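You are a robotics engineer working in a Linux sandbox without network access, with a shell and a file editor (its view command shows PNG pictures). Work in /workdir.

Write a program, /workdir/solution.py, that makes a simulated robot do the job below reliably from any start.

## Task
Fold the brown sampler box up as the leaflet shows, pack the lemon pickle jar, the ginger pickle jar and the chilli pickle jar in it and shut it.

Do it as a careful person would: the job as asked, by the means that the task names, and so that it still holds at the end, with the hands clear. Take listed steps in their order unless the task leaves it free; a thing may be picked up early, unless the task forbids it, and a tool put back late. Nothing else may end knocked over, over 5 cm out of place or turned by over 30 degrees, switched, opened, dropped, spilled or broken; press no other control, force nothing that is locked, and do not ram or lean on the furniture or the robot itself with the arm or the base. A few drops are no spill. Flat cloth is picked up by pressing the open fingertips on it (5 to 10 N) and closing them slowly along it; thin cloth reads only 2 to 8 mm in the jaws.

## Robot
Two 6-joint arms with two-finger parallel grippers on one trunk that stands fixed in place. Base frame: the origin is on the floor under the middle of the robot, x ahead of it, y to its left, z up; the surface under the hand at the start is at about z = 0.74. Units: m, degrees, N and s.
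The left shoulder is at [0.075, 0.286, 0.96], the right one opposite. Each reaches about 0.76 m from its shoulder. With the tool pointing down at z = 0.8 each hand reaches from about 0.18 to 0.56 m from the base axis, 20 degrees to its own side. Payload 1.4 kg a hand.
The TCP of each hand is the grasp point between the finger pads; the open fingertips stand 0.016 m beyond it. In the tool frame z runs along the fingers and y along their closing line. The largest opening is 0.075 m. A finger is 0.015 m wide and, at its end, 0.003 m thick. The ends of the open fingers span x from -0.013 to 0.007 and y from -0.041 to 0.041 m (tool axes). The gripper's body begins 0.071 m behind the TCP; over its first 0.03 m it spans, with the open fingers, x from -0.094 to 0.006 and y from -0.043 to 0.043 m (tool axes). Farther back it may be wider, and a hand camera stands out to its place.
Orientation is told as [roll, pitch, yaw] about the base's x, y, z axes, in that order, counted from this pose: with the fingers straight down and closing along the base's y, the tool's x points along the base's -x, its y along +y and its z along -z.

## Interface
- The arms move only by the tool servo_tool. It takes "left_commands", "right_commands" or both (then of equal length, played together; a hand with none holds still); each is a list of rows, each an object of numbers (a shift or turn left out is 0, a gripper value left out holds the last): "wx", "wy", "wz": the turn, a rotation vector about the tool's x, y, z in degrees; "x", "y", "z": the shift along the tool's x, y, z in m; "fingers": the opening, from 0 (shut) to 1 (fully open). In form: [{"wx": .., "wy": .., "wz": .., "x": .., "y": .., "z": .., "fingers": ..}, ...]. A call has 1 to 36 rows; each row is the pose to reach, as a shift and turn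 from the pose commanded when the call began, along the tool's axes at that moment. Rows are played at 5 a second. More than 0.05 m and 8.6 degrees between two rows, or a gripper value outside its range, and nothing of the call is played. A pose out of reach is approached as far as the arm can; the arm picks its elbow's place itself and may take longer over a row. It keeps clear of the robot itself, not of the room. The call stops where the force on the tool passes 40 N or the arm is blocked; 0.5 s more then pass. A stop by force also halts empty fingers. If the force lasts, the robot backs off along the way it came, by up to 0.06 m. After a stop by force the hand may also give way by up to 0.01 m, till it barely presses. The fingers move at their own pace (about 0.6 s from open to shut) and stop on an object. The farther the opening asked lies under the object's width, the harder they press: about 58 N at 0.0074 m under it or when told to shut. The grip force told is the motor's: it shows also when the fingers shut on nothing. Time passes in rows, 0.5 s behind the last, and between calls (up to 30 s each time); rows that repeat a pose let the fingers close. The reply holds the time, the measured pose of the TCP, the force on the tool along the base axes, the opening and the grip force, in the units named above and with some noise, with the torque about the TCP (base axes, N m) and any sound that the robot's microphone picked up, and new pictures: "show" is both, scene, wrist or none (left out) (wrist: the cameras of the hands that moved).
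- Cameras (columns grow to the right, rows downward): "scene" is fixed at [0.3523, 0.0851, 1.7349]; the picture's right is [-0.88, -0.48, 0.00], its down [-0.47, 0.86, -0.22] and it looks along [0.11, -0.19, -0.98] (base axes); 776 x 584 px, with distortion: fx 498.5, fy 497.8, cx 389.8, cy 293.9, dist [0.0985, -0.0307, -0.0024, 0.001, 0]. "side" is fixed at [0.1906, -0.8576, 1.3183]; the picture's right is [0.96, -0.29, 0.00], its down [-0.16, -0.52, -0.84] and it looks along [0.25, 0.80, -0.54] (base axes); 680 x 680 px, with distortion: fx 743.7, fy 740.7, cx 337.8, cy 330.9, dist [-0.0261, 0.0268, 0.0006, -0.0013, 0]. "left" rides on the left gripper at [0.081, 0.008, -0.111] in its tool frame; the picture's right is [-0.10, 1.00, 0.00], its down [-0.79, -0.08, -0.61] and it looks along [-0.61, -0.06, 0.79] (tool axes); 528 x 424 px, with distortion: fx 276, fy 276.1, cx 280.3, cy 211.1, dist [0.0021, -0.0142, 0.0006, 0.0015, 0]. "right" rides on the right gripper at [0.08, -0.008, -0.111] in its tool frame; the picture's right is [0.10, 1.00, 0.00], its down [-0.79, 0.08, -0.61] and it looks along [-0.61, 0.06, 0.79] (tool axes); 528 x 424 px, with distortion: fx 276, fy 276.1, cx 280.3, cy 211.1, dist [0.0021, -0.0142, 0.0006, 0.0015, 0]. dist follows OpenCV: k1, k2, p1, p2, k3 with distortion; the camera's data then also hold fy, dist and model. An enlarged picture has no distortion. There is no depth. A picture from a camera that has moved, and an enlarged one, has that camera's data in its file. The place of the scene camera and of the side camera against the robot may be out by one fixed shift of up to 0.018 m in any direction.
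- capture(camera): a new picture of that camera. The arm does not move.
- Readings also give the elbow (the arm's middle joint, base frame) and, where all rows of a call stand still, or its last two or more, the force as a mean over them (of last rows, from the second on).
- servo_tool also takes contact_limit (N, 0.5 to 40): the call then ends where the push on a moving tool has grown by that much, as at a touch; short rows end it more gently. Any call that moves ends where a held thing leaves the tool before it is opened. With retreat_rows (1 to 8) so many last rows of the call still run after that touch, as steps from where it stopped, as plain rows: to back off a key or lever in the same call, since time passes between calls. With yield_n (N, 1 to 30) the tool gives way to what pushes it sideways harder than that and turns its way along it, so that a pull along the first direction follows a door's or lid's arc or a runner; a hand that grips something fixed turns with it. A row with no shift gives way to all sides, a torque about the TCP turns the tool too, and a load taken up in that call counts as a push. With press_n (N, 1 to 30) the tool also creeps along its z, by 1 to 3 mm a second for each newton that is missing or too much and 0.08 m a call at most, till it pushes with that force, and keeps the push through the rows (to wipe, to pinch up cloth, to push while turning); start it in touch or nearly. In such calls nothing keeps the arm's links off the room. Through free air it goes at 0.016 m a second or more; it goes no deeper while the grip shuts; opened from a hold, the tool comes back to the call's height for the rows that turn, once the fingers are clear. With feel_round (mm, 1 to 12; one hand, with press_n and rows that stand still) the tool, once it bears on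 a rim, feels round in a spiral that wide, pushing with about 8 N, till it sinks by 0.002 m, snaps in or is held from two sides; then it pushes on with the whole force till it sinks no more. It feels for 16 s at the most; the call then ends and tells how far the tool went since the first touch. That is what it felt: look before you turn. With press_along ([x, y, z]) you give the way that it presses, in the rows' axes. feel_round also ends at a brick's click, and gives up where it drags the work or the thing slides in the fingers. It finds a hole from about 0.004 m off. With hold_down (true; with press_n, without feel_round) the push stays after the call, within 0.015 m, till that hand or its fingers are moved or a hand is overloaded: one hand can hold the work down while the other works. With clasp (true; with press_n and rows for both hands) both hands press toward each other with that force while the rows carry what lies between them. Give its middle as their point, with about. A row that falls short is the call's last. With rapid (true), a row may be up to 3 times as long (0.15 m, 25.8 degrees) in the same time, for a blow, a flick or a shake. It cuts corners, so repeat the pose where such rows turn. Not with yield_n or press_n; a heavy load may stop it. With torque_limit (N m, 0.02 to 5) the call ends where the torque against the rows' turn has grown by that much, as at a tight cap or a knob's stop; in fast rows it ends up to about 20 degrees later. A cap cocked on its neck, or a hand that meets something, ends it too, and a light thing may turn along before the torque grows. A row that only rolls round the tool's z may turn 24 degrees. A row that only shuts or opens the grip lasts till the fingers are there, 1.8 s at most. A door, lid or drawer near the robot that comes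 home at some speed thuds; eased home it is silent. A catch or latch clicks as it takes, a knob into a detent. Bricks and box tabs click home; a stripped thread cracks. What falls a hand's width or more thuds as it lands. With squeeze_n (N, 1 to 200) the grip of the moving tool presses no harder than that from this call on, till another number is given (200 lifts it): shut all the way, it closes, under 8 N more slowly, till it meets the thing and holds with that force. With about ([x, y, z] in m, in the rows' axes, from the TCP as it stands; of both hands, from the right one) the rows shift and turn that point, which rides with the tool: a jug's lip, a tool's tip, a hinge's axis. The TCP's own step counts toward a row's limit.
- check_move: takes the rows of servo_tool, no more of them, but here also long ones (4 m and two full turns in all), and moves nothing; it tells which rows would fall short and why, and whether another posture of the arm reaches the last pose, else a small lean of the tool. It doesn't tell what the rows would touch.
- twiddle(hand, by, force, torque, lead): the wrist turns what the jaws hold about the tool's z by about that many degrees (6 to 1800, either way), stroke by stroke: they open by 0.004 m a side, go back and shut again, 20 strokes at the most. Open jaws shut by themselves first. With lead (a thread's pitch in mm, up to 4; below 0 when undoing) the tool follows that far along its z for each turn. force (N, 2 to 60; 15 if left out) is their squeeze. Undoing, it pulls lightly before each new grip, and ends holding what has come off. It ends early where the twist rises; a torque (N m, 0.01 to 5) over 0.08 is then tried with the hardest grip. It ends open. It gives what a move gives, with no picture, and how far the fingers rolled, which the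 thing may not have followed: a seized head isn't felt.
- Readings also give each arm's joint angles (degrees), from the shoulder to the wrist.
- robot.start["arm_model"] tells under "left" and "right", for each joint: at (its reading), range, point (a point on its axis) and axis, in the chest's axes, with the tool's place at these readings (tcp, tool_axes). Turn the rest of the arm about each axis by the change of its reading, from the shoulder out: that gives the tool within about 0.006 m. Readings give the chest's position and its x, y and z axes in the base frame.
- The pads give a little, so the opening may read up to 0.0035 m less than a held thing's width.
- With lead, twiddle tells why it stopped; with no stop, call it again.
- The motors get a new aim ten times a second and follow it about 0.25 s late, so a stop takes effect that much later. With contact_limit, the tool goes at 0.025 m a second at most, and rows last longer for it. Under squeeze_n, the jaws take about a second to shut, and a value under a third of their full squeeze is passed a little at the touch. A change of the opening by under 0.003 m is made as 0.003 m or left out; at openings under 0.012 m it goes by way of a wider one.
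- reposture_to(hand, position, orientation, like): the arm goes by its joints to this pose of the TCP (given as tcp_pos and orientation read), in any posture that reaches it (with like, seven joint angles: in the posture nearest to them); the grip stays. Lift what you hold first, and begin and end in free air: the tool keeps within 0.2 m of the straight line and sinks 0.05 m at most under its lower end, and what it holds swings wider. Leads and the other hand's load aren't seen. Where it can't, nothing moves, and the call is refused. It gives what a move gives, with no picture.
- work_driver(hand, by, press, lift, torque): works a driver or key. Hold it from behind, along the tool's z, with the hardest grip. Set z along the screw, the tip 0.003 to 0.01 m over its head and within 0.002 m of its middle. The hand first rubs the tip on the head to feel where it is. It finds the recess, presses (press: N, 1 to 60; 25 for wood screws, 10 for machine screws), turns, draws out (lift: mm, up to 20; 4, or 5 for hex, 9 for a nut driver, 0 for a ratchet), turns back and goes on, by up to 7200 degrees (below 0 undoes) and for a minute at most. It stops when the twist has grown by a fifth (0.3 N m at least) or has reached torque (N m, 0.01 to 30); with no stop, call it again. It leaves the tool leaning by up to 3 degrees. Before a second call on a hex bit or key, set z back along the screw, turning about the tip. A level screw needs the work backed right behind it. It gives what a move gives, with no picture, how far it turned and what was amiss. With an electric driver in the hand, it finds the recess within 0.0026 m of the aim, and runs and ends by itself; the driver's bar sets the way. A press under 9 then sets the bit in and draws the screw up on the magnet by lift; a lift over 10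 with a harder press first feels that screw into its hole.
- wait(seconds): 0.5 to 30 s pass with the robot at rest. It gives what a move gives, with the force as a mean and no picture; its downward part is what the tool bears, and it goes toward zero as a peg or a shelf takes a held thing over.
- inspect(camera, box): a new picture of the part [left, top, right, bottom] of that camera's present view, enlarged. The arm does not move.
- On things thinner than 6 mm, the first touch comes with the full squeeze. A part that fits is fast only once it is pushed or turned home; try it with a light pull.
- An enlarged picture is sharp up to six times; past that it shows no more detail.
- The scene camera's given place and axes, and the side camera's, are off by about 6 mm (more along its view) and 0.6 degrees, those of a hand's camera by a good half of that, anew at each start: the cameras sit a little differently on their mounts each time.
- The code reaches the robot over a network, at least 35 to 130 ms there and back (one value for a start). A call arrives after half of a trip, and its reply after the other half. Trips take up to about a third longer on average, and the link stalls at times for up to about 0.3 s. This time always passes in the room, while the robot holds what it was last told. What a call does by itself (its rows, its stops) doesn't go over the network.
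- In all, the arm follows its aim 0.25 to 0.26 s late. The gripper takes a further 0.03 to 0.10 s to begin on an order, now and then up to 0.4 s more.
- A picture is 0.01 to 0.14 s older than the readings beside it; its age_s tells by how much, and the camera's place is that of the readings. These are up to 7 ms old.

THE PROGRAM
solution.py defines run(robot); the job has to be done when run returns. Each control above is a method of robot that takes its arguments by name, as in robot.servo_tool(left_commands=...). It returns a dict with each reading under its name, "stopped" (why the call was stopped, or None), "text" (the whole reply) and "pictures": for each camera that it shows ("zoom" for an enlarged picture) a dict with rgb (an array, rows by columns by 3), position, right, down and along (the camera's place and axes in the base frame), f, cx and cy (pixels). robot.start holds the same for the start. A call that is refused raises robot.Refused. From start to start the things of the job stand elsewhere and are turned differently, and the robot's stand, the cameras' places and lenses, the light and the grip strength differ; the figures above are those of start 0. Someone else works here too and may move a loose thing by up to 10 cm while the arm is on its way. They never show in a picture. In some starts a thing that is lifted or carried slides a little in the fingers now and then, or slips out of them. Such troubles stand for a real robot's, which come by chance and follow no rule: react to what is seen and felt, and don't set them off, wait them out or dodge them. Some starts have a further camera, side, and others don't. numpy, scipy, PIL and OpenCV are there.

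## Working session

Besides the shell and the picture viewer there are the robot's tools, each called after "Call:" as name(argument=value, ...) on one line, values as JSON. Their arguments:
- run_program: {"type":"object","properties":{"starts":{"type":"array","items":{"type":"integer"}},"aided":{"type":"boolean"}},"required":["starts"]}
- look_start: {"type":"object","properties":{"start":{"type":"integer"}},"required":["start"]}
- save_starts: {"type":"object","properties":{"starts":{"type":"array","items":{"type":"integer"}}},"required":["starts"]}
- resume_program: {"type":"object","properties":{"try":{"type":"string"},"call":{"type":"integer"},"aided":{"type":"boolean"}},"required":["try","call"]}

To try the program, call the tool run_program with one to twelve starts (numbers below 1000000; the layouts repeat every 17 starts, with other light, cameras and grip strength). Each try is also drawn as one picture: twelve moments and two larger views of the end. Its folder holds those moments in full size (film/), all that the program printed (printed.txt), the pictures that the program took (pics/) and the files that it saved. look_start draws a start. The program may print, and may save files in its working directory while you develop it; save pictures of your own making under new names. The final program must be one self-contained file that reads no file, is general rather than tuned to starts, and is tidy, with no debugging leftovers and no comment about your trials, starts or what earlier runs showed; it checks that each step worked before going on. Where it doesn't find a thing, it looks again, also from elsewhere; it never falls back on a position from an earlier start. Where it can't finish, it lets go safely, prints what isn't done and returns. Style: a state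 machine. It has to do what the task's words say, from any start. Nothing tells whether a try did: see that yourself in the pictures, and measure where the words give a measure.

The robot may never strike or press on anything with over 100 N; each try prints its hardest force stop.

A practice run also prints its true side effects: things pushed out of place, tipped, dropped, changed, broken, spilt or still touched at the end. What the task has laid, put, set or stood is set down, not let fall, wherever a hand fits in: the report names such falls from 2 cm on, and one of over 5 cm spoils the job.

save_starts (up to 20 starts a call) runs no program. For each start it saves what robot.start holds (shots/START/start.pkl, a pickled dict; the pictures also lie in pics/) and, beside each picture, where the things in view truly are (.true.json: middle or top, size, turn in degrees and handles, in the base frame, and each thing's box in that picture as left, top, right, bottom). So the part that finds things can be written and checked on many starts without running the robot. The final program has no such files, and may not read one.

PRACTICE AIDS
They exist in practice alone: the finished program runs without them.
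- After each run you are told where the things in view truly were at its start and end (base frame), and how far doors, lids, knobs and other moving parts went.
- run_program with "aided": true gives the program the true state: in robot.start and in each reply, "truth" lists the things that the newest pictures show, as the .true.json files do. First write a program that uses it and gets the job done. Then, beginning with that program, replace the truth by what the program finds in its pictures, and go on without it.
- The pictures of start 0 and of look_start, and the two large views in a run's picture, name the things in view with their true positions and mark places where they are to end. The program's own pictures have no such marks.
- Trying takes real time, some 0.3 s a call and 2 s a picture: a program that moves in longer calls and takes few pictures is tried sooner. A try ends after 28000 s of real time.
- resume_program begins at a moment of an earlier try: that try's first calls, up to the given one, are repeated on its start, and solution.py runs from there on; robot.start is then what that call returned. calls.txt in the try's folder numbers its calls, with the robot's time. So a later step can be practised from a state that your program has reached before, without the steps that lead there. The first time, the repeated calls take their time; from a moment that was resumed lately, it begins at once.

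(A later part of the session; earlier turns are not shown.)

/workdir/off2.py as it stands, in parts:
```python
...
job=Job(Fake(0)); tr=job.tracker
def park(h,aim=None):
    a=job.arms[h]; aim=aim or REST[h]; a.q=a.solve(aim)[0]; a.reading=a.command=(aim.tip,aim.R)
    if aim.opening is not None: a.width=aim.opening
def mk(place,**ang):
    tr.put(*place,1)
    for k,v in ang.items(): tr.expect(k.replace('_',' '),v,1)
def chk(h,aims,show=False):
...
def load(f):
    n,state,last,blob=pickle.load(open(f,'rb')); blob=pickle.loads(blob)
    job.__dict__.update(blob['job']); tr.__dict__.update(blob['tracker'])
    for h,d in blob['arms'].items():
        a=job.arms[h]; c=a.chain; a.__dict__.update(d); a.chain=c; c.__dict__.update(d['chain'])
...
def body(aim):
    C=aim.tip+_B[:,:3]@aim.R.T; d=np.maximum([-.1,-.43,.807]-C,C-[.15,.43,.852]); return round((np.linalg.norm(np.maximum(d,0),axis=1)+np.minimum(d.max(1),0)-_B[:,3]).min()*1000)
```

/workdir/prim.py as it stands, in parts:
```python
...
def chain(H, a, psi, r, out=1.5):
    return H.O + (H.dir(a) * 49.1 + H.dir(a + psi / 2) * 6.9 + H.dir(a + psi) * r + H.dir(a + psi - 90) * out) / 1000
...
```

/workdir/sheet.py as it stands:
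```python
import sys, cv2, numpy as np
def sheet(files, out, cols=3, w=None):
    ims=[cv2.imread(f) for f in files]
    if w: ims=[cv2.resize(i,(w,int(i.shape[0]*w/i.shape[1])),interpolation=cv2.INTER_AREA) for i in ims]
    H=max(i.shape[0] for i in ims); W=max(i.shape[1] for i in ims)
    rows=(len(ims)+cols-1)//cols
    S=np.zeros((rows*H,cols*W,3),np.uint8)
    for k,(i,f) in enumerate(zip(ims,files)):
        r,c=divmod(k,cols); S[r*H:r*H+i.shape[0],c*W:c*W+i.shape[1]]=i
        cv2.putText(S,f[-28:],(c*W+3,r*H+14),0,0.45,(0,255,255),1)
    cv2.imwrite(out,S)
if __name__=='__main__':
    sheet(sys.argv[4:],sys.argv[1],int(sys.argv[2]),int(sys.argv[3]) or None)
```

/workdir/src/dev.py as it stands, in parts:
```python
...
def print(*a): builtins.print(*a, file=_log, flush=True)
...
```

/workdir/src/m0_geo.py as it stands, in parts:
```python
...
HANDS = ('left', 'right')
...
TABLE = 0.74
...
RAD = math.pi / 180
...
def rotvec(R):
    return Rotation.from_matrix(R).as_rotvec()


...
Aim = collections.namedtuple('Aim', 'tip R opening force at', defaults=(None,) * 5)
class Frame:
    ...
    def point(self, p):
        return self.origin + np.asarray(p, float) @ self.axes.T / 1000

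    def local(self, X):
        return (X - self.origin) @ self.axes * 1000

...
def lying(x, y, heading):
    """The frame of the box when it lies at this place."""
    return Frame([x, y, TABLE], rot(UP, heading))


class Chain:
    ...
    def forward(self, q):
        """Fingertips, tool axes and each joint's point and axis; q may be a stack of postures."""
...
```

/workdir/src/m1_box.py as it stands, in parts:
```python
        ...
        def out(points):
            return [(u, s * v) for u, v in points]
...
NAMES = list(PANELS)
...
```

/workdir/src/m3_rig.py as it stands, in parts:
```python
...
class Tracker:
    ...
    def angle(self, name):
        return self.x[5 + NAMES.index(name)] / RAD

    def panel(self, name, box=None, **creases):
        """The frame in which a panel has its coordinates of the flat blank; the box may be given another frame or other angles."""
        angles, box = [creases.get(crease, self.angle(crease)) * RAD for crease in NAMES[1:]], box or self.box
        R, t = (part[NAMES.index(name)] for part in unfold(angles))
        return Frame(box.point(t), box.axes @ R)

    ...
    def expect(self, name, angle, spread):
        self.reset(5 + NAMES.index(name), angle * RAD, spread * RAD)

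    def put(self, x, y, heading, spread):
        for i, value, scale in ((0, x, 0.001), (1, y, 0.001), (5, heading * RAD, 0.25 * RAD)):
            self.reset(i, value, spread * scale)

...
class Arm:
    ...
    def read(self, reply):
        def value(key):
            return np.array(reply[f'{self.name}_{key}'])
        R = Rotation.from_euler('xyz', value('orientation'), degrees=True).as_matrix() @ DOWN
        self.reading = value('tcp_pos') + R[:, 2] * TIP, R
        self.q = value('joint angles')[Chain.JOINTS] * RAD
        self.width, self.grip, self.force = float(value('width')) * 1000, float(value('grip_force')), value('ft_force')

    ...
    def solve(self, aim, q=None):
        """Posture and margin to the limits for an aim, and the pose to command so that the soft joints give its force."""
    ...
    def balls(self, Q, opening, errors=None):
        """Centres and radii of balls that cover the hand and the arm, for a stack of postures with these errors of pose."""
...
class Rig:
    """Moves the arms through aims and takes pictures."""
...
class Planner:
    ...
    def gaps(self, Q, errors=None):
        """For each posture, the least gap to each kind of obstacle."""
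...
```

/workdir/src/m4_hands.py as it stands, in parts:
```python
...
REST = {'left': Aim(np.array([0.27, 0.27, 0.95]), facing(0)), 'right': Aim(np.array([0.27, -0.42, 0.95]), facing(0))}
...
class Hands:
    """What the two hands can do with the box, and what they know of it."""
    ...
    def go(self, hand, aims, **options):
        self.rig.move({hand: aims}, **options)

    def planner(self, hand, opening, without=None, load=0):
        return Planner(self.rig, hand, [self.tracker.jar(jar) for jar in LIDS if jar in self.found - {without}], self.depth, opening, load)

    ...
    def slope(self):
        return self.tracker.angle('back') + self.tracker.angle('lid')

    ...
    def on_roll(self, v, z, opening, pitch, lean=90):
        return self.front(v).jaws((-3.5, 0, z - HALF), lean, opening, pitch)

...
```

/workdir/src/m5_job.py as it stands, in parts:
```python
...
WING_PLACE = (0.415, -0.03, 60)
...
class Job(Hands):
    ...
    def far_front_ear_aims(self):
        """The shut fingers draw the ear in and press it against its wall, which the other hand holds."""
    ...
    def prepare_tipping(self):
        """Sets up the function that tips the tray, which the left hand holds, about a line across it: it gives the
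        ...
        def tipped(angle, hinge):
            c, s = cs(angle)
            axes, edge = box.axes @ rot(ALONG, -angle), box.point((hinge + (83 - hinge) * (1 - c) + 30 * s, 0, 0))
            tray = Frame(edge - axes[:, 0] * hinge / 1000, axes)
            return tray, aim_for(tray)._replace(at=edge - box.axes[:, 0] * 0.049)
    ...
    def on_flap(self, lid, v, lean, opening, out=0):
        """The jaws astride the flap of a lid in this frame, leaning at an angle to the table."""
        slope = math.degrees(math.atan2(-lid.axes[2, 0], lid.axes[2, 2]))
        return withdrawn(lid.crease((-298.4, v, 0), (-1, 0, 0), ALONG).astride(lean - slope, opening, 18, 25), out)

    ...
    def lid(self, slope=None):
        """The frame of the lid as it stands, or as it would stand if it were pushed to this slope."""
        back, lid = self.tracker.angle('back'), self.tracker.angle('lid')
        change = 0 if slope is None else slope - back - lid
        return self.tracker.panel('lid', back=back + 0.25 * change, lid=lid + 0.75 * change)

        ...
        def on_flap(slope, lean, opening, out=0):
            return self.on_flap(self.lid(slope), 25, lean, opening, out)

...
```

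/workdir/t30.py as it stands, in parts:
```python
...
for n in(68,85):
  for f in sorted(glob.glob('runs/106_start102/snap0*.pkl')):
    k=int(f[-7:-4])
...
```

```bash
cd /workdir && ls runs/106_start109/snap* runs/106_start107/snap* runs/106_start108/snap* | tr '\n' ' ' | sed 's#runs/106_start##g'; cat > t33.py <<'E'
exec(open('off2.py').read())
print(np.degrees(job.arms['right'].chain.limits).T)
def astride(s,v, inner, outer, newtons=0, out=0):
    aim = job.lid(min(job.slope(), 78)).aim((0, 0, 0), (1, 0, 0), (0, -s, 0), inner - outer, (0, -s * newtons, 0))
    return aim._replace(tip=job.lid().point((-253 - out, s * v, (inner + outer) / 2)))
def sq(s): return [astride(s,112,33,-20,out=80),astride(s,112,33,-20)]+[astride(s,*st) for st in ((90, 33, -20, 1), (66, 30, -12, 3.5), (50, 19, -5, 3), (40, 11, -3, 2))]+[astride(s,104,30,-15,out=90)]
for f in ('106_start109/snap234','106_start107/snap332'):
    load('runs/'+f+'.pkl'); print(f,tr.x[:2]*1000,tr.heading,tr.angle('back'),tr.angle('lid'))
    chk('right',sq(1),True)
load('runs/106_start108/snap206.pkl'); print(tr.x[:2]*1000,tr.heading)
chk('left',job.far_front_ear_aims()[:5]+job.far_front_ear_aims()[5::4],True)
E
python3 t33.py
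```

```text
107/snap000.pkl 107/snap014.pkl 107/snap015.pkl 107/snap024.pkl 107/snap032.pkl 107/snap034.pkl 107/snap041.pkl 107/snap046.pkl 107/snap055.pkl 107/snap064.pkl 107/snap066.pkl 107/snap070.pkl 107/snap075.pkl 107/snap099.pkl 107/snap116.pkl 107/snap137.pkl 107/snap160.pkl 107/snap173.pkl 107/snap179.pkl 107/snap190.pkl 107/snap191.pkl 107/snap211.pkl 107/snap234.pkl 107/snap247.pkl 107/snap248.pkl 107/snap267.pkl 107/snap273.pkl 107/snap284.pkl 107/snap301.pkl 107/snap318.pkl 107/snap331.pkl 107/snap332.pkl 108/snap000.pkl 108/snap014.pkl 108/snap030.pkl 108/snap039.pkl 108/snap050.pkl 108/snap051.pkl 108/snap060.pkl 108/snap069.pkl 108/snap071.pkl 108/snap078.pkl 108/snap083.pkl 108/snap092.pkl 108/snap100.pkl 108/snap102.pkl 108/snap109.pkl 108/snap114.pkl 108/snap129.pkl 108/snap143.pkl 108/snap156.pkl 108/snap167.pkl 108/snap168.pkl 108/snap181.pkl 108/snap194.pkl 108/snap205.pkl 108/snap206.pkl 109/snap000.pkl 109/snap014.pkl 109/snap034.pkl 109/snap035.pkl 109/snap044.pkl 109/snap054.pkl 109/snap056.pkl 109/snap063.pkl 109/snap068.pkl 109/snap077.pkl 109/snap085.pkl 109/snap087.pkl 109/snap091.pkl 109/snap096.pkl 109/snap111.pkl 109/snap128.pkl 109/snap149.pkl 109/snap157.pkl 109/snap168.pkl 109/snap182.pkl 109/snap196.pkl 109/snap209.pkl 109/snap210.pkl 109/snap220.pkl 109/snap233.pkl 109/snap234.pkl 109/snap244.pkl 109/snap257.pkl 109/snap258.pkl [[-148.  -88.    2.  -88.    2. -118.]
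 [ 173.  118.  175.   88.  178.  118.]]
106_start109/snap234 [418. -31.] 60.54250938278592 27.362594824133 39.83984909285152
   [  52.  -38.  138.   55.   87. -104.] 14 {}
   [  53.  -26.  150.   31.   87. -102.] 16 {'chest': 17, 'card': 7}
   [  46.  -24.  149.   31.   85. -109.] 9 {'card': -6}
   [  39.  -21.  147.   29.   85. -115.] 3 {'card': 2}
   [  34.  -20.  146.   29.   82. -119.] -1 {'card': -2}
   [  31.  -19.  146.   30.   81. -122.] -4 {'card': -4}
   [  48.  -38.  136.   57.   85. -107.] 11 {}
106_start107/snap332 [422. -32.] 60.23442802339279 26.030124673808828 39.09152938537434
   [  46.  -41.  140.   52.   84. -104.] 14 {}
   [  49.  -28.  152.   27.   85. -101.] 17 {'chest': 14, 'card': 7}
   [  42.  -27.  151.   27.   83. -108.] 10 {'card': -5}
   [  35.  -23.  149.   25.   82. -115.] 3 {'card': 0}
   [  30.  -21.  148.   25.   80. -119.] -1 {'card': -5}
   [  27.  -20.  147.   26.   78. -122.] -4 {'card': -5}
   [  42.  -41.  138.   54.   82. -108.] 10 {}
[422. -56.] 55.385114956077324
   [26. 82. 10. 61. 73.  1.] -99 {}
   [26. 82. 14. 59. 72.  1.] -99 {'card': 13}
   [26. 86. 11. 58. 72.  0.] 3 {'card': 2}
   [26. 85.  9. 61. 72.  0.] 1 {'card': 5}
   [26. 92.  1. 70. 72. -0.] -99 {'table': 17, 'card': 1}
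   [26. 99.  1. 84. 72. -1.] -99 {'table': -49, 'jar': 21, 'card': -8}
   [ 27. 101.   1. 100.  72.   1.] -99 {'table': -45, 'card': -17}
   [ 31. 103.   1. 105.  73.   5.] -99 {'table': -48, 'card': -18}
   [ 34. 105.   1. 110.  75.   9.] -99 {'table': -57, 'card': -23}
   [ 35. 105.   1. 105.  77.   9.] -99 {'table': -69, 'card': -20}
   [ 35. 106.   1. 107.  76.   9.] -99 {'table': -66, 'card': -20}
   [ 34. 105.   1. 109.  75.   9.] -99 {'table': -55, 'card': -24}
```

```bash
cd /workdir && cat src/dry.py; nproc; free -g | head -2
```

```text
# offline dry run: perfect robot that teleports; reports joint margins and gaps per move
exec(open('/workdir/off2.py').read())
import inspect as _i
OFF=sum(open('/workdir/src/'+f).read().count('\n')+2 for f in ('m0_geo.py','m1_box.py','m2_see.py','m3_rig.py','m4_hands.py'))
def require(c,p): pass
def move(s,ways,**k):
    fr=[f for f in _i.stack() if hasattr(Job,f.function) and not hasattr(Hands,f.function)][0]
    for h,aims in ways.items():
        a=job.arms[h]; A=[x for x in aims if x.tip is not None]
        for x in aims:
            if x.opening is not None: a.width=max(x.opening,2)
        a.grip=30
        if not A: continue
        r=chk(h,[A[0]._replace(opening=a.width if A[0].opening is None else A[0].opening)]+A[1:]); park(h,A[-1]._replace(opening=None))
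        if r[0]<6 or min(v for k,v in r[1].items() if k not in('card','table'))<12: print('  %s:%d %s %s'%(fr.function,fr.lineno-OFF,h[0],brief(r)))
    s.heard='click'
Rig.move=move; Rig.wait=lambda s,t:None
Hands.travel=lambda s,h,goal,carrying=None: s.go(h,[goal])
Hands.see_jars=lambda s,c:set(LIDS); Hands.look=lambda s,c:True; Hands.search=lambda s,h:None
def dry(first,last,place,**ang):
    for n in NAMES[1:]: tr.expect(n,0,1)
    mk(place,**ang); job.done=set(); job.pinching=set(); st=getattr(job,first)
    for h in HANDS: park(h)
    while st:
        n=st.__name__; st=st()
        if n==last: break
WALLS=dict(near_wall=76,far_wall=76); EARS=dict(WALLS,near_back_ear=92,far_back_ear=92,near_front_ear=80,far_front_ear=80)
TRAY=dict(EARS,near_wall=90,far_wall=90,near_front_ear=90,far_front_ear=90,front=90,top=80,inner=100)
exec(sys.argv[1])
2
               total        used        free      shared  buff/cache   available
Mem:               3           0           3           0           0           3
```

```bash
cd /workdir && cat > mc.py <<'E'
# records the aims of each step in the box frame, and rates places by Monte Carlo over arm errors
exec(open('/workdir/off2.py').read())
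import inspect as _i
def require(c,p): pass
REC=[]
def move(s,ways,*a,**k):
    st=_i.stack(0); fr=[f for f in st if hasattr(Job,f.function) and not hasattr(Hands,f.function)][0]
    for h,aims in ways.items():
        a=job.arms[h]; A=[]; w=a.width
        for x in aims:
            if x.opening is not None: w=max(x.opening,2)
            if x.tip is not None: A.append(x._replace(opening=w))
        a.grip=30; a.width=w
        if not A: continue
        if not any(f.function=='rest' for f in st): REC.append((fr.function,h,A))
        park(h,A[-1]._replace(opening=None))
    s.heard='click'
Rig.move=move; Rig.wait=lambda s,t:None
Hands.travel=lambda s,h,goal: s.go(h,[goal])
Hands.locate=lambda s,*a,**k:None; Hands.carry=lambda s,*a,**k:None; Hands.measure=lambda s,c,a,*k:(tr.expect(c,a[0],1),a[0])[1]
def record(f,place,pinching=(),**ang):
    tr.x[20:80]=0
    for n in NAMES[1:]: tr.expect(n,0,1)
    mk(place,**ang); job.done=set(); job.pinching=set(pinching); REC.clear()
    for h in HANDS: park(h)
    f(); return place,[(n,h,A[::max(1,len(A)//6)]+A[-1:]) for n,h,A in REC]
def rate(rec,place,n=12,jit=(6,6,1.5),hands=HANDS,verbose=False):
    p0,R=rec; rng=np.random.default_rng(1); out=collections.defaultdict(list); A0=lying(*p0); G=collections.defaultdict(lambda:99); worst={}
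    for i in range(n):
        tr.x[26:80]=rng.normal(size=54)*.8*(i>0); tr.x[47:53]=tr.x[74:80]=0; pl=np.add(place,rng.normal(size=3)*jit*(.001,.001,1)*(i>0)); B=lying(*pl); T=B.axes@A0.axes.T; m=collections.defaultdict(lambda:99)
        for name,h,A in R:
            if h not in hands: continue
            arm=job.arms[h]; q=None; Q=[]
            for a in A:
                a=Aim(B.point(A0.local(a.tip)),T@a.R,a.opening,None if a.force is None else T@a.force,None if a.at is None else B.point(A0.local(a.at)))
                q2,mg,(t,RR)=arm.solve(a,q); mg=max(-15,min(mg,q2[2]/RAD-14)); q=q2 if mg>-15 else None; Q.append(q2); k=name[:9]+h[0]
                if mg<m[k]: m[k]=mg
                if i==0 and mg<worst.get(k,(99,))[0]: worst[k]=mg,np.degrees(q2)
                if i==0: G['body']=min(G['body'],body(a))
            if i==0:
                C,r=arm.balls(np.array(Q),max(a.opening for a in A)); x,y,z=C.transpose(2,0,1)
                G['wall']=min(G['wall'],(((.77-x-y)*.71-r).min()*1000)); G['leaf']=min(G['leaf'],(np.maximum((0.71+z-TABLE-x+y)*.58,(x+y-.6)*.71)-r).min()*1000)
        for k,v in m.items(): out[k].append(v)
    print(place,' '.join('%s %.0f/%.0f'%(k,v[0],np.sort(v)[1]) for k,v in out.items() if np.sort(v)[1]<8 or verbose),'|',' '.join('%s%.0f'%kv for kv in G.items() if kv[1]<25))
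    if verbose: [print('   ',k,v) for k,v in worst.items() if np.sort(out[k])[1]<8]
WALLS=dict(near_wall=76,far_wall=76); EARS=dict(WALLS,near_back_ear=92,far_back_ear=92,near_front_ear=80,far_front_ear=80)
TRAY=dict(EARS,near_wall=90,far_wall=90,near_front_ear=90,far_front_ear=90,front=90,top=80,inner=100)
exec(sys.argv[1])
E
time python3 mc.py "
r=record(job.back_ears,EAR_PLACE,**WALLS); rate(r,EAR_PLACE,verbose=True)
r=record(job.front_ears,EAR_PLACE,**WALLS); rate(r,EAR_PLACE,verbose=True)
for p in ((.385,-.035,55),(.37,-.05,55),(.37,-.05,60),(.36,-.07,55),(.35,-.09,55),ROLL_PLACE): rate(r,p)
r=record(job.roll_front,ROLL_PLACE,**EARS); rate(r,ROLL_PLACE,verbose=True)
r=record(job.lock_front,ROLL_PLACE,**TRAY); rate(r,ROLL_PLACE,verbose=True)
r=record(job.back_wall,TIP_PLACE,**TRAY); rate(r,TIP_PLACE,verbose=True)
for b in (10,25):
  r=record(job.crease_lid,WING_PLACE,back=b,lid=5,**TRAY); rate(r,WING_PLACE,verbose=True)
for b,l in ((10,40),(27,40),(29,55)):
  r=record(job.wings,WING_PLACE,back=b,lid=l,**TRAY); rate(r,WING_PLACE,verbose=True)
  r=record(job.flap,SHUT_PLACE,back=b,lid=l,**TRAY); rate(r,SHUT_PLACE,verbose=True)
  r=record(lambda:(job.lower_lid(),job.tuck_flap(),job.press_lid(),job.inspect()),SHUT_PLACE,back=b,lid=l,flap=68,**TRAY); rate(r,SHUT_PLACE,verbose=True)
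"
```

```text
(0.402, -0.05, 55) back_earsl 63/61 fold_earr 29/26 | body17
(0.402, -0.05, 55) front_earr 42/38 fold_earl 22/15 | 
(0.385, -0.035, 55)  | 
(0.37, -0.05, 55)  | 
(0.37, -0.05, 60) fold_earl 12/5 | 
(0.36, -0.07, 55)  | 
(0.35, -0.09, 55) fold_earl 12/5 | 
(0.335, -0.125, 53) fold_earl 10/3 | 
(0.335, -0.125, 53) roll_fronr 44/41 get_underl 13/6 get_underr 52/49 roll_fronl 45/43 | body8 wall2
    get_underl (np.float64(12.736670428633339), array([ 54.,  13., 139.,  -1.,  99., 105.]))
(0.335, -0.125, 53) lock_fronr 18/15 | 
(0.41, -0.03, 48) back_walll 15/13 | 
(0.415, -0.03, 60) crease_lil 61/58 crease_lir 20/18 | 
(0.415, -0.03, 60) crease_lil 61/58 crease_lir 20/18 | 
(0.415, -0.03, 60) wingsl 62/60 bend_wingr 13/3 squeeze_wr -11/-15 | body4 leaf18
    bend_wingr (np.float64(13.262170984347051), array([  44.,  -43.,  148.,   56.,   85., -105.]))
    squeeze_wr (np.float64(-10.610040002349495), array([  14.,  -34.,  170.,   14.,   62., -129.]))
(0.396, -0.028, 75) flapl 50/49 flapr 9/6 | body13
    flapr (np.float64(9.041520379890517), array([ 42.,  13., 102.,  79., 128.,  55.]))
(0.396, -0.028, 75) lower_lidl 49/46 lower_lidr 18/17 tuck_flapl -15/-15 tuck_flapr 46/43 press_lidr 43/40 inspectl 60/58 | body10 wall13 leaf14
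    tuck_flapl (-15, array([ 77.,  97.,   6., 141., 163.,  64.]))
(0.415, -0.03, 60) wingsl 62/60 bend_wingr 17/8 squeeze_wr 2/-5 | 
    squeeze_wr (np.float64(1.7850777034050511), array([  32.,  -20.,  147.,   33.,   79., -116.]))
(0.396, -0.028, 75) flapl 50/49 flapr 6/4 | body14
    flapr (np.float64(6.357167063786767), array([ 43.,  13.,  99.,  82., 128.,  55.]))
(0.396, -0.028, 75) lower_lidl 49/46 lower_lidr 18/17 tuck_flapl -15/-15 tuck_flapr 46/43 press_lidr 43/40 inspectl 60/58 | wall13 leaf14
    tuck_flapl (-15, array([ 74.,  86.,  10., 128., 153.,  58.]))
(0.415, -0.03, 60) wingsl 62/60 bend_wingr 19/12 squeeze_wr 8/2 | 
    squeeze_wr (np.float64(7.656378073328614), array([  39.,   -5.,  129.,   44.,   86., -110.]))
(0.396, -0.028, 75) flapl 50/49 flapr 7/4 | body14
    flapr (np.float64(6.8382070358630855), array([ 43.,  13., 100.,  81., 128.,  55.]))
(0.396, -0.028, 75) lower_lidl 49/46 lower_lidr 18/17 tuck_flapl -15/-15 tuck_flapr 46/43 press_lidr 43/40 inspectl 60/58 | wall13 leaf14
    tuck_flapl (-15, array([ 70.,  81.,   9., 120., 146.,  52.]))
real	0m42.606s
user	0m42.748s
sys	0m0.128s
```

```bash
cd /workdir && time python3 mc.py "
for b,l in ((10,40),(25,42),(29,58)):
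  print(b,l); r=record(job.wings,WING_PLACE,back=b,lid=l,**TRAY)
  for p in (SHUT_PLACE,(.41,-.02,75),(.415,-.02,70),(.42,-.01,70),(.41,-.01,80),(.42,0,75)): rate(r,p,n=8)
r=record(job.crease_lid,WING_PLACE,back=15,lid=5,**TRAY)
for p in (WING_PLACE,(.42,-.02,65),(.415,-.02,70),(.42,-.03,62)): rate(r,p,n=8)
"; grep -n "crease_lid" runs/106_start105/trace.txt | head; sed -n '/== crease_lid/,/== recover/p' runs/106_start105/log.txt | head -12
```

```text
10 40
(0.396, -0.028, 75) bend_wingr -15/-15 squeeze_wr -15/-15 | body4 leaf-10
(0.41, -0.02, 75) bend_wingr -15/-15 squeeze_wr -15/-15 | body5 leaf-14
(0.415, -0.02, 70) bend_wingr -15/-15 squeeze_wr -15/-15 | body4 leaf-5
(0.42, -0.01, 70) bend_wingr -15/-15 squeeze_wr -15/-15 | body4 leaf-2
(0.41, -0.01, 80) bend_wingr -15/-15 squeeze_wr -15/-15 | body12 leaf-18
(0.42, 0, 75) bend_wingr -15/-15 squeeze_wr -15/-15 | body8 leaf-8
25 42
(0.396, -0.028, 75) bend_wingr -15/-15 squeeze_wr -15/-15 | 
(0.41, -0.02, 75) bend_wingr -15/-15 squeeze_wr -15/-15 | 
(0.415, -0.02, 70) bend_wingr -9/-13 squeeze_wr -15/-15 | 
(0.42, -0.01, 70) bend_wingr -7/-11 squeeze_wr -15/-15 | 
(0.41, -0.01, 80) bend_wingr -15/-15 squeeze_wr -15/-15 | 
(0.42, 0, 75) bend_wingr -15/-15 squeeze_wr -15/-15 | 
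29 58
(0.396, -0.028, 75) bend_wingr -15/-15 squeeze_wr -15/-15 | 
(0.41, -0.02, 75) bend_wingr -15/-15 squeeze_wr -15/-15 | 
(0.415, -0.02, 70) bend_wingr -3/-6 squeeze_wr -7/-9 | 
(0.42, -0.01, 70) bend_wingr -2/-5 squeeze_wr -6/-8 | 
(0.41, -0.01, 80) bend_wingr -15/-15 squeeze_wr -15/-15 | 
(0.42, 0, 75) bend_wingr -11/-14 squeeze_wr -13/-15 | 
(0.415, -0.03, 60)  | 
(0.42, -0.02, 65)  | 
(0.415, -0.02, 70)  | 
(0.42, -0.03, 62)  | 
102:174 carry<crease_lid:1709 l tip[77. 21. 12.] F[-0.  3.  3.] |4| w8.4 g57
103:177 crease_lid:1712 l tip[77. 11. 13.] F[1. 0. 2.] |2| w8.4 g57
117:199 take_front_wall<crease_lid:1708 l tip[84. 11. 12.] F[0. 4. 2.] |4| w39.4 g0
119:201 crease_lid:1712 l tip[78. 12. 13.] F[ 0. -0.  2.] |2| w8.6 g57
121:205 crease_lid:1717 r tip[-304.  -18.   70.] F[ 1.  1. -1.] |1| w11.9 g0
122:206 pinch<crease_lid:1718 r tip[-304.  -18.   70.] F[ 1. -1. -1.] |1| w2.2 g57
123:207 crease_lid:1729 l tip[84. 10. 12.] F[1. 2. 4.] |5| w8.4 g57
124:207 crease_lid:1729 r tip[-133.  -21.  211.] F[ 2. -0.  1.] |2| w2.2 g57
125:208 crease_lid:1731 r tip[-135.    0.  252.] F[-1. -1. -3.] |3| w30.0 g0
== crease_lid call 173 t420 cpu55
  a59 SL carry<crease_lid:1709 0:19.9/0.65 15:20.0/0.65 NBea=89+7 box(409 -34 60 t0)
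   ! travel<approach:1109 right hand OOR: row 15 (row 15: the arm would meet the robot's body; short by 0.01 m and 9.0 degrees)
TROUBLE a pose is out of reach [('crease_lid', 1716), ('approach', 1109), ('travel', 1037), ('go', 1023)]
  a61-63  bac=19-4 box(410 -34 61 t24)
crease_lid: a pose is out of reach
== recover call 181 t436 cpu58
== crease_lid call 196 t455 cpu61
  a69 SR approach<crease_lid:1716 0:26.0/0.82 fro=90-1 lid=-2-4 box(408 -36 60 t24) err(4 0 -0.0)
  a71 SRL crease_lid:1735 0:24.8/0.60 15:24.9/0.60 [lid 49] inn=102-0 lid=49-0 box(410 -34 60 t0)
== wings call 211 t481 cpu70
  a74 SR approach<bend_wing:1767 0:22.0/0.78 err(6 2 -0.5)
real	1m44.445s
user	1m44.678s
sys	0m0.078s
```

```bash
cd /workdir && time python3 mc.py "
for b,l in ((10,40),(25,42),(29,58)):
  print(b,l); r=record(job.wings,WING_PLACE,back=b,lid=l,**TRAY)
  for p in (TIP_PLACE,(.415,-.03,54),(.425,-.02,52),(.435,-.03,55),(.43,-.015,56),(.42,-.01,50)): rate(r,p,n=8)
r=record(job.crease_lid,WING_PLACE,back=15,lid=-2,**TRAY)
for p in (WING_PLACE,TIP_PLACE,(.415,-.03,54),(.425,-.02,52),(.43,-.015,56)): rate(r,p,n=8,verbose=True)
"; grep -n -B1 -A3 "^17[5-9]\|^18[0-1]" runs/106_start105/calls.txt | head -20; python3 sheet.py v/a.png 3 528 runs/106_start105/a06[123].png
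```

```text
10 40
(0.41, -0.03, 48) squeeze_wr 1/-1 | body1
(0.415, -0.03, 54) squeeze_wr 1/-1 | body2
(0.425, -0.02, 52) squeeze_wr 2/0 | body2
(0.435, -0.03, 55) squeeze_wr 2/-1 | body4 leaf23
(0.43, -0.015, 56) squeeze_wr 3/1 | body4
(0.42, -0.01, 50) squeeze_wr 3/1 | body1
25 42
(0.41, -0.03, 48)  | 
(0.415, -0.03, 54)  | 
(0.425, -0.02, 52)  | 
(0.435, -0.03, 55) squeeze_wr 10/7 | 
(0.43, -0.015, 56)  | 
(0.42, -0.01, 50)  | 
29 58
(0.41, -0.03, 48)  | 
(0.415, -0.03, 54)  | 
(0.425, -0.02, 52)  | 
(0.435, -0.03, 55)  | 
(0.43, -0.015, 56)  | 
(0.42, -0.01, 50)  | 
(0.415, -0.03, 60) crease_lil 61/59 crease_lir 20/19 | 
(0.41, -0.03, 48) crease_lil 57/55 crease_lir 8/-14 | 
    crease_lir (np.float64(8.357626719148238), array([-59., -64., 145.,  80.,  36.,   4.]))
(0.415, -0.03, 54) crease_lil 60/58 crease_lir 17/15 | 
(0.425, -0.02, 52) crease_lil 58/56 crease_lir 14/12 | 
(0.43, -0.015, 56) crease_lil 60/58 crease_lir 15/13 | 
174-174 427.5 s servo_tool
175:175 427.5 s inspect
176:176 427.6 s capture
177:177 431.1 s servo_tool
178:178 435.5 s servo_tool
179:179 435.6 s inspect
180:180 435.7 s capture
181:181 435.8 s capture
182-182 437.0 s servo_tool
183-183 437.9 s servo_tool
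184-184 439.0 s servo_tool
real	1m13.584s
user	1m13.717s
sys	0m0.186s
```

View /workdir/v/a.png

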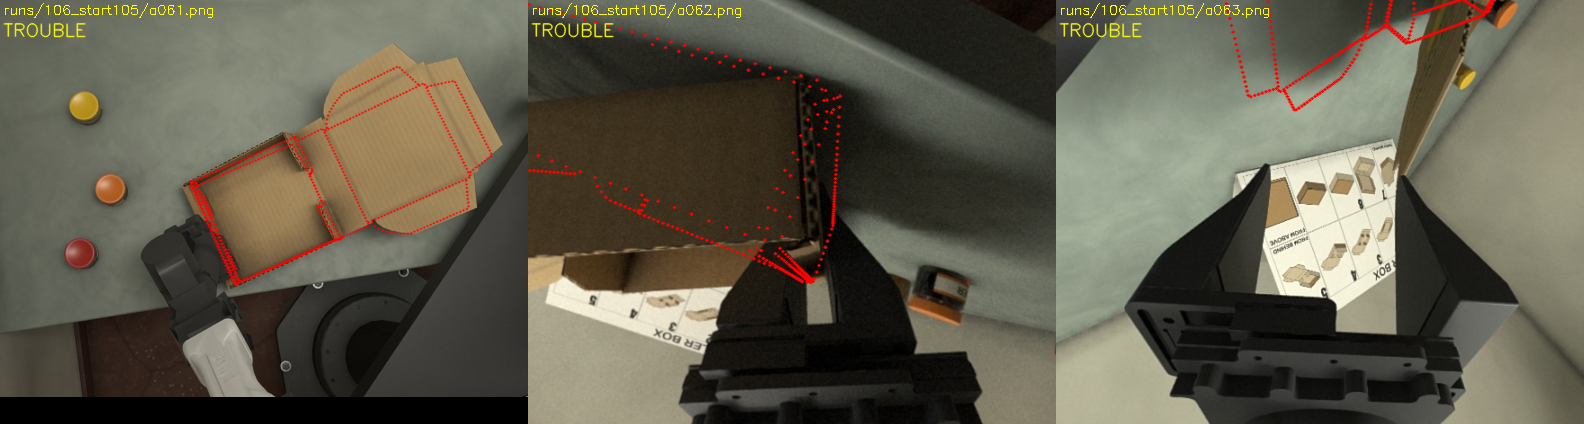

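```bash
cd /workdir && cat > t34.py <<'E'
exec(open('off2.py').read())
for f in ('106_start105/snap181',):
    load('runs/'+f+'.pkl'); a=job.arms['right']; tip,R,pts,ax=a.chain.forward(a.q); print(np.degrees(a.q),tip*1000,pts*1000,R*100,body(Aim(tip,R)),sep='\n')
    print({k:round(g[0]*1000) for k,g in job.planner('right',70).gaps(a.q[None]).items()})
load('runs/106_start105/snap173.pkl'); print(tr.angle('back'),tr.angle('lid'),tr.angle('flap')); tr.put(*WING_PLACE,1); park('left',job.on_roll(10,12,0,35)); job.prepare_tipping(); tr.box=job.tipped(-25,88)[0]
for out in (55,40,25,0):
  for lean in (25,35):
    g=job.on_flap(tr.panel('lid'), -20, job.slope()+tr.angle('flap')+lean,70,out); q,m,(t,R)=job.arms['right'].solve(g); print(out,lean,np.degrees(q),round(m),g.tip*1000,body(Aim(t,R)))
E
python3 t34.py; grep -h "would meet" runs/*/log.txt | cut -c1-150 | sort | uniq -c
```

```text
[-50. -35. 134.  69.  50.  -6.]
[ 225. -321.  974.]
[[  60. -300.  919.]
 [  73. -315.  960.]
 [ -24. -200. 1177.]
 [ 138. -392. 1196.]
 [ 173. -433. 1131.]
 [ 169. -394. 1097.]]
[[-68.  43.  59.]
 [ 68.  68.  29.]
 [-27.  60. -75.]]
133
{'table': 214, 'wall': 672, 'jar': 557, 'leaflet': 201, 'chest': 85, 'card': 38, 'arm': 383}
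14.086966925272229 0.03580193651574229 -0.2183420702878102
55 25 [-43. -38. 141.  56.  39.  10.] 32 [ 262. -288.  992.] 134
55 35 [-30. -40. 135.  56.  54.  19.] 32 [ 266. -280. 1001.] 155
40 25 [-38. -38. 143.  48.  41.  17.] 32 [ 273. -282.  983.] 130
40 35 [-26. -39. 138.  50.  56.  23.] 37 [ 276. -276.  990.] 149
25 25 [-34. -38. 146.  41.  44.  22.] 29 [ 284. -276.  975.] 126
25 35 [-23. -38. 140.  45.  58.  26.] 35 [ 286. -271.  980.] 144
0 25 [-27. -36. 149.  30.  47.  30.] 26 [ 302. -266.  961.] 123
0 35 [-18. -35. 143.  37.  61.  31.] 32 [ 303. -264.  963.] 137
      3    ! ["left hand out of reach, approached as far as the arm can: row 1 (row 1: the arm would meet the robot's body; short by 0.007 m and 2.0 degrees)"
      3    ! ["left hand out of reach, approached as far as the arm can: row 1 (row 1: the arm would meet the robot's body; short by 0.008 m and 2.0 degrees)"
      4    ! ["left hand out of reach, approached as far as the arm can: row 1 (row 1: the arm would meet the robot's body; short by 0.014 m and 4.0 degrees)"
      2    ! ["left hand out of reach, approached as far as the arm can: row 1 (row 1: the arm would meet the robot's body; short by 0.015 m and 4.0 degrees)"
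      1    ! ["left hand out of reach, approached as far as the arm can: row 14 (row 14: the arm would meet the robot's body; short by 0.006 m and 3.0 degrees
      1    ! ["left hand out of reach, approached as far as the arm can: row 15 (row 15: the arm would meet the robot's body; short by 0.01 m and 0.0 degrees)
      1    ! ["left hand out of reach, approached as far as the arm can: row 6 (row 6: the arm would meet the robot's body; short by 0.009 m and 2.0 degrees)"
      1    ! ["right hand out of reach, approached as far as the arm can: row 8 (row 8: the arm would meet the robot's body; short by 0.019 m and 0.0 degrees)
      1    ! ['left hand out of reach, approached as far as the arm can: row 1 (row 1: the arm would meet the other arm; short by 0.001 m and 7.0 degrees)']
      1    ! ['left hand out of reach, approached as far as the arm can: row 1 (row 1: the arm would meet the other arm; short by 0.002 m and 7.0 degrees)']
      1    ! ['left hand out of reach, approached as far as the arm can: row 1 (row 1: the arm would meet the other arm; short by 0.003 m and 8.0 degrees)']
      1    ! ['left hand out of reach, approached as far as the arm can: row 1 (row 1: the arm would meet the other arm; short by 0.004 m and 6.0 degrees)']
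      2    ! ['left hand out of reach, approached as far as the arm can: row 1 (row 1: the arm would meet the other arm; short by 0.005 m and 7.0 degrees)']
      2    ! ['left hand out of reach, approached as far as the arm can: row 1 (row 1: the arm would meet the other arm; short by 0.006 m and 8.0 degrees)']
      1    ! ['left hand out of reach, approached as far as the arm can: row 2 (row 2: the arm would meet the other arm; short by 0.002 m and 8.0 degrees)']
      1    ! ['left hand out of reach, approached as far as the arm can: row 2 (row 2: the arm would meet the other arm; short by 0.003 m and 10.0 degrees)']
      1    ! ['left hand out of reach, approached as far as the arm can: row 4 (row 4: the arm would meet the other arm; short by 0.004 m and 0.0 degrees)']
      1    ! ['right hand out of reach, approached as far as the arm can: row 1 (row 1: the arm would meet the other arm; short by 0.018 m and 0.0 degrees)']
      1    ! fold_ear:1420 right hand OOR: row 2 (row 2: the arm would meet the robot's body; short by 0.004 m and 0.0 degrees)
      1    ! free_hand:1938 right hand OOR: row 2 (row 2: the arm would meet the robot's body; short by 0.014 m and 1.0 degrees)
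      1    ! get_under_front:1590 left hand OOR: row 1 (row 1: the arm would meet the robot's body; short by 0.022 m and 0.0 degrees)
      1    ! left hand OOR: row 1 (row 1: the arm would meet the other arm; short by 0.003 m and 4.0 degrees) | head pan, tilt: [-14.9, 61.5] | hardest press 
      1    ! left hand OOR: row 1 (row 1: the arm would meet the other arm; short by 0.003 m and 8.0 degrees) | head pan, tilt: [-14.9, 61.5] | hardest press 
      1    ! left hand OOR: row 1 (row 1: the arm would meet the other arm; short by 0.014 m and 7.0 degrees) | head pan, tilt: [-14.9, 61.5] | hardest press 
      1    ! left hand OOR: row 1 (row 1: the arm would meet the other arm; short by 0.015 m and 6.0 degrees) | head pan, tilt: [-14.9, 61.5] | hardest press 
      1    ! left hand OOR: row 1 (row 1: the arm would meet the other arm; short by 0.016 m and 6.0 degrees) | head pan, tilt: [-14.9, 61.5] | hardest press 
      1    ! left hand OOR: row 1 (row 1: the arm would meet the other arm; short by 0.017 m and 8.0 degrees) | head pan, tilt: [-14.9, 61.5] | hardest press 
      1    ! left hand OOR: row 1 (row 1: the arm would meet the other arm; short by 0.021 m and 7.0 degrees) | head pan, tilt: [-14.9, 61.5] | hardest press 
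      1    ! left hand OOR: row 1 (row 1: the arm would meet the other arm; short by 0.021 m and 8.0 degrees) | head pan, tilt: [-14.9, 61.5] | hardest press 
      1    ! left hand OOR: row 1 (row 1: the arm would meet the other arm; short by 0.023 m and 6.0 degrees) | head pan, tilt: [-14.9, 61.5] | hardest press 
      1    ! left hand OOR: row 1 (row 1: the arm would meet the other arm; short by 0.023 m and 7.0 degrees) | head pan, tilt: [-14.9, 61.5] | hardest press 
      2    ! left hand OOR: row 1 (row 1: the arm would meet the other arm; short by 0.024 m and 8.0 degrees) | head pan, tilt: [-14.9, 61.5] | hardest press 
      1    ! left hand OOR: row 1 (row 1: the arm would meet the other arm; short by 0.025 m and 5.0 degrees) | head pan, tilt: [-14.9, 61.5] | hardest press 
      1    ! left hand OOR: row 1 (row 1: the arm would meet the other arm; short by 0.029 m and 7.0 degrees) | head pan, tilt: [-14.9, 61.5] | hardest press 
      1    ! left hand OOR: row 10 (row 10: the arm would meet the other arm; short by 0.006 m and 7.0 degrees) | head pan, tilt: [-14.9, 61.5] | hardest pres
      1    ! left hand OOR: row 3 (row 3: the arm would meet the other arm; short by 0.004 m and 2.0 degrees) | head pan, tilt: [-14.9, 61.5] | hardest press 
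      1    ! left hand OOR: row 3 (row 3: the arm would meet the other arm; short by 0.006 m and 0.0 degrees)
      1    ! left hand OOR: row 4 (row 4: the arm would meet the other arm; short by 0.009 m and 9.0 degrees) | head pan, tilt: [-14.9, 61.5] | hardest press 
      1    ! right hand OOR: row 1 (row 1: the arm would meet the other arm; short by 0.007 m and 2.0 degrees)
      1    ! right hand OOR: row 16 (row 16: the arm would meet the robot's body; short by 0.019 m and 0.0 degrees)
      1    ! travel<approach:1050 right hand OOR: row 21 (row 21: the arm would meet the robot's body; short by 0.011 m and 2.0 degrees)
      1    ! travel<approach:1109 right hand OOR: row 15 (row 15: the arm would meet the robot's body; short by 0.01 m and 9.0 degrees)
      1    ! travel<approach:1109 right hand OOR: row 8 (row 8: the arm would meet the robot's body; short by 0.008 m and 5.0 degrees)
      1 every row is in reach right hand would fall short: row 5, 6 (row 5: the arm would meet the robot's body; short by 0.043 m and 0.0 degrees; no clear po
```

```bash
cd /workdir && cat > t35.py <<'E'
exec(open('off2.py').read())
rows=[]
for f in glob.glob('runs/10[3-6]*/snap*.pkl'):
    load(f)
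    for h,a in job.arms.items():
        t,R=a.chain.forward(a.q)[:2]; rows.append((np.linalg.norm(t-a.reading[0])*1000,a.q[2]/RAD,np.linalg.norm(a.reading[0]-a.command[0])*1000,np.linalg.norm(rotvec(a.reading[1]@a.command[1].T))/RAD,a.grip,np.linalg.norm(a.force),np.linalg.norm(a.reading[0]-REST[h].tip)<.05,f[5:],h))
A=np.array([r[:7] for r in rows],float); np.set_printoptions(precision=1)
print('fk',np.percentile(A[:,0],[50,90,100]),'q2',np.sort(A[:,1])[:8]); r=A[A[:,6]>0]; print('rest diff',np.percentile(r[:,2],[50,75,90,100]),np.percentile(r[:,3],[50,75,90,100]))
for r in sorted([r for r in rows if r[6]],key=lambda r:-r[2])[:60:4]: print(np.array(r[:6]),r[7:])
load('runs/106_start104/snap026.pkl'); print(np.degrees(job.arms['left'].q))
load('runs/106_start103/snap042.pkl'); print(np.degrees(job.arms['left'].q))
E
python3 t35.py; grep -rhi "can't take" runs/*/log.txt | cut -c1-160 | sort | uniq -c | head
```

```text
fk [0.4 0.6 1. ] q2 [18.3 33.9 34.7 39.3 43.8 45.3 45.6 46.2]
rest diff [ 2.5  3.1  4.5 15.8] [0.3 0.4 0.7 8.1]
[  0.5 122.3  15.8   8.1   0.1   3.1] ('106_start103/snap167.pkl', 'left')
[  0.2 111.6   8.    1.9   0.1   3. ] ('106_start107/snap247.pkl', 'left')
[  0.5 103.    6.7   0.4   0.    0.8] ('106_start105/snap316.pkl', 'right')
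[  0.4 106.8   6.3   0.7   0.1   1.2] ('106_start103/snap168.pkl', 'right')
[  0.4 107.5   5.5   1.    0.    1. ] ('106_start108/snap167.pkl', 'right')
[  0.2 107.4   5.3   1.    0.    1.1] ('106_start108/snap206.pkl', 'right')
[  0.4 106.9   4.5   1.4   0.2   1.6] ('106_start102/snap083.pkl', 'right')
[  0.6 107.9   4.    0.4   0.2   1.7] ('106_start109/snap258.pkl', 'right')
[  0.3 111.1   3.9   0.3   0.1   3.4] ('106_start109/snap257.pkl', 'left')
[  0.3 103.7   3.8   0.4   0.    1. ] ('106_start105/snap279.pkl', 'right')
[  0.4 107.8   3.6   0.5   0.    1.2] ('106_start109/snap234.pkl', 'right')
[  0.5 107.9   3.5   0.7  42.4   0.3] ('106_start107/snap179.pkl', 'right')
[  0.6 107.9   3.4   0.7  42.9   0.7] ('106_start107/snap191.pkl', 'right')
[  0.5 109.7   3.3   0.1   0.    2.8] ('106_start105/snap014.pkl', 'left')
[  0.4 111.7   3.2   0.7   0.    2.3] ('106_start102/snap121.pkl', 'left')
[19.6 76.  18.3 65.  90.9  0.4]
[ 29.4  25.6 133.6 -11.3  90.9   1.5]
      1    ! ["left hand out of reach, approached as far as the arm can: row 3 (row 3: the arm can't take that pose from this posture; short by 0.032 m and 1.0 degrees)
      1    ! ["left hand out of reach, approached as far as the arm can: row 6 (row 6: the arm can't take that pose from this posture; short by 0.019 m and 0.0 degrees)
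      1    ! ["left hand out of reach, approached as far as the arm can: row 8 (row 8: the arm can't take that pose from this posture; short by 0.01 m and 3.0 degrees)"
      1    ! set_down<shift_jar:1340 left hand OOR: row 6 (row 6: the arm can't take that pose from this posture; short by 0.02 m and 0.0 degrees)
```

```bash
cd /workdir && grep -H "carry" runs/106_*/log.txt | grep -o "start[0-9]*\|carry<[a-z_]*\|box(.*t[0-9]*)" | tr '\n' ' ' | sed 's/start/\n/g' | grep "t[2-9])"; grep -h "carry" runs/106_start10[2378]/trace.txt | cut -c1-90 | head -20; sed -n '/== pack call 257/,/== recover/p' runs/106_start105/log.txt | cut -c1-150; grep "^2[67][0-9]" runs/106_start105/trace.txt
```

```text
104 carry<roll_front box(348 -119 53 t2) 
107 carry<roll_front box(363 -122 53 t4) 
107 carry<back_wall box(432 -40 48 t2) 
107 carry<crease_lid box(441 -35 61 t5) 
107 carry<wings box(441 -40 61 t5) 
107 carry<wings box(439 -40 61 t2) 
109 carry<roll_front box(345 -121 53 t3) 
51 carry<pinch_wall:1483 r tip[ 88. -90.  18.] F[-3.  2.  2.] |5| w3.2 g8
90 carry<pinch_wall:1483 r tip[ 42. 108.  15.] F[-6. -1.  7.] |9| w2.2 g44
39 carry<pinch_wall:1483 r tip[ 112. -122.   16.] F[-4.  1.  1.] |4| w2.3 g39
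80 carry<place_tray:1516 r tip[-41. -85.  18.] F[ 3. -5.  8.] |10| w2.0 g56
117 carry<roll_front:1609 r tip[-134.  -62.   21.] F[ 3.  0. 11.] |11| w2.0 g56
196 carry<roll_front:1609 r tip[-41. -81.  17.] F[ 1. -0. 12.] |12| w2.3 g56
253 carry<roll_front:1609 r tip[-47. -79.  17.] F[-1.  3. 10.] |11| w2.0 g56
278 carry<back_wall:1687 l tip[195. -15.  20.] F[-0. -0.  0.] |0| w8.4 g56
285 carry<crease_lid:1709 l tip[92. 27. 21.] F[1. 2. 0.] |2| w8.7 g56
302 carry<wings:1747 l tip[79.  3. 22.] F[1. 3. 2.] |4| w8.4 g56
337 carry<wings:1747 l tip[76. -1. 18.] F[ 0. -3.  2.] |4| w8.4 g56
76 carry<pinch_wall:1483 r tip[211. 117.  16.] F[-4. -1.  2.] |5| w2.2 g37
107 carry<pinch_wall:1483 r tip[ -2. -75.  19.] F[ 5. -4.  3.] |7| w2.2 g50
== pack call 257 t586 cpu84
  a93 S find_jars<pack:1829 s0.90 z1 lid=39-6 Nwi=90+8
  a94 L look_out<look_at_jar:1271 NONE
  a95 L pick<pack_jar:1846 NONE
  a96 L pack_jar:1849 s0.83 z6 bac=16+2 lid=39-2 FBea=89+1
  a99 L pick<pack_jar:1846 NONE
   ! set_down<pack_jar:1847 stopped in row 19 (left hand): the force on the tool passed its limit at 46 N
TROUBLE stopped in row 19 (left hand): the force on the tool passed its limit at 46 N (the readings are from after the stop); the commanded pose is no
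  a100-102  top=90-13 inn=89+12 box(355 -72 80 t0) err(44 40 -5.3)
pack: stopped in row 19 (left hand): the force on the tool passed its limit at 46 N (the readings are from after the stop); the commanded pose is now 
== recover call 279 t622 cpu92
260 travel<look_out:1221 l tip[ 255. -130.  111.] F[ 0.  8. -1.] |8| w74.8 g0
262 travel<pick:1280 l tip[ 255. -132.   68.] F[-1.  7.  0.] |7| w74.8 g0
264 pick<pack_jar:1846 l tip[ 255. -141.   13.] F[-1. 11.  2.] |12| w67.8 g0
265 pinch<pick:1286 l tip[ 256. -142.   14.] F[ 1. -4.  2.] |4| w42.9 g57
266 set_down<pack_jar:1847 l tip[-29. -43.  17.] F[-0.  1.  7.] |7| w42.7 g57
267 set_down<pack_jar:1847 l tip[-29. -39.  97.] F[-0.  0. -1.] |1| w53.7 g0
270 travel<look_out:1221 l tip[ 167. -151.  111.] F[ 0.  6. -1.] |6| w74.8 g0
272 travel<pick:1280 l tip[ 166. -171.   67.] F[-0.  2.  2.] |3| w74.8 g0
274 pick<pack_jar:1846 l tip[ 163. -187.   10.] F[ -1. -10.  -2.] |11| w67.8 g0
275 pinch<pick:1286 l tip[ 162. -187.    9.] F[-1. -5. -1.] |5| w42.9 g57
276 set_down<pack_jar:1847 l tip[ 24. -23.  56.] F[-0.  0.  6.] |6| w42.9 g57
```

```bash
cd /workdir && for s in 104 105 107 109; do echo == $s; grep -h "roll_front:16[23]. l\|lock_front" runs/106_start$s/trace.txt | awk '{printf "%s %s %s %s %s| ", $1, substr($2,length($2)-1), $(NF-2), $(NF-1), $NF} END{print ""}' | cut -c1-1000; done
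```

```text
== 104
146 21 |1| w60.1 g0| 147 22 |4| w31.4 g1| 148 25 |10| w8.9 g56| 150 32 |4| w9.2 g8| 155 47 |13| w0.0 g43| 156 52 |2| w0.0 g42| 158 58 |3| w28.4 g0| 
== 105
134 21 |2| w60.5 g1| 135 22 |5| w31.9 g1| 136 25 |10| w8.9 g57| 138 32 |7| w8.9 g26| 143 47 |15| w0.0 g43| 144 50 |23| w0.0 g43| 146 50 |25| w0.0 g43| 148 50 |27| w0.0 g43| 150 50 |29| w0.0 g43| 152 50 |31| w0.0 g42| 154 50 |31| w0.0 g43| 156 50 |32| w0.0 g44| 158 50 |31| w0.0 g43| 160 52 |6| w0.0 g43| 162 58 |3| w27.8 g0| 
== 107
131 21 |1| w60.0 g0| 132 22 |5| w31.3 g1| 133 25 |8| w9.0 g56| 135 32 |3| w8.7 g47| 140 47 |17| w0.0 g42| 141 50 |22| w0.0 g42| 143 50 |26| w0.0 g42| 145 50 |28| w0.0 g42| 147 50 |30| w0.0 g42| 149 50 |29| w0.0 g43| 151 50 |30| w0.0 g42| 153 50 |32| w0.0 g42| 155 50 |31| w0.0 g42| 157 52 |3| w0.0 g43| 204 21 |2| w59.7 g0| 205 22 |3| w31.6 g0| 206 25 |7| w8.7 g56| 208 32 |4| w8.4 g56| 214 47 |20| w0.0 g43| 215 50 |24| w0.0 g42| 217 50 |29| w0.0 g43| 219 50 |31| w0.0 g42| 221 50 |31| w0.0 g43| 223 50 |31| w0.0 g42| 225 50 |31| w0.0 g43| 227 50 |30| w0.0 g43| 229 50 |31| w0.0 g43| 231 52 |2| w0.0 g43| 261 21 |2| w60.0 g0| 262 22 |2| w31.0 g0| 263 25 |6| w8.7 g56| 265 32 |1| w9.3 g10| 270 47 |19| w0.0 g42| 271 52 |3| w0.0 g42| 273 58 |3| w28.4 g0| 
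== 109
143 21 |1| w60.4 g1| 144 22 |5| w31.7 g1| 145 25 |9| w8.9 g57| 147 32 |4| w9.2 g6| 152 47 |14| w0.0 g44| 153 50 |20| w0.0 g44| 155 52 |4| w0.0 g44| 157 58 |3| w28.4 g0| 
```

```bash
cd /workdir && python3 sheet.py v/a.png 3 440 runs/106_start105/a099.png runs/106_start105/a10[01].png runs/106_start105/a11[123].png; ls runs/106_start105 | grep -v "^a[0-9]\|snap"
```

```text
calls.txt
film
film.png
log.txt
pics
printed.txt
solution.py
trace.txt
```

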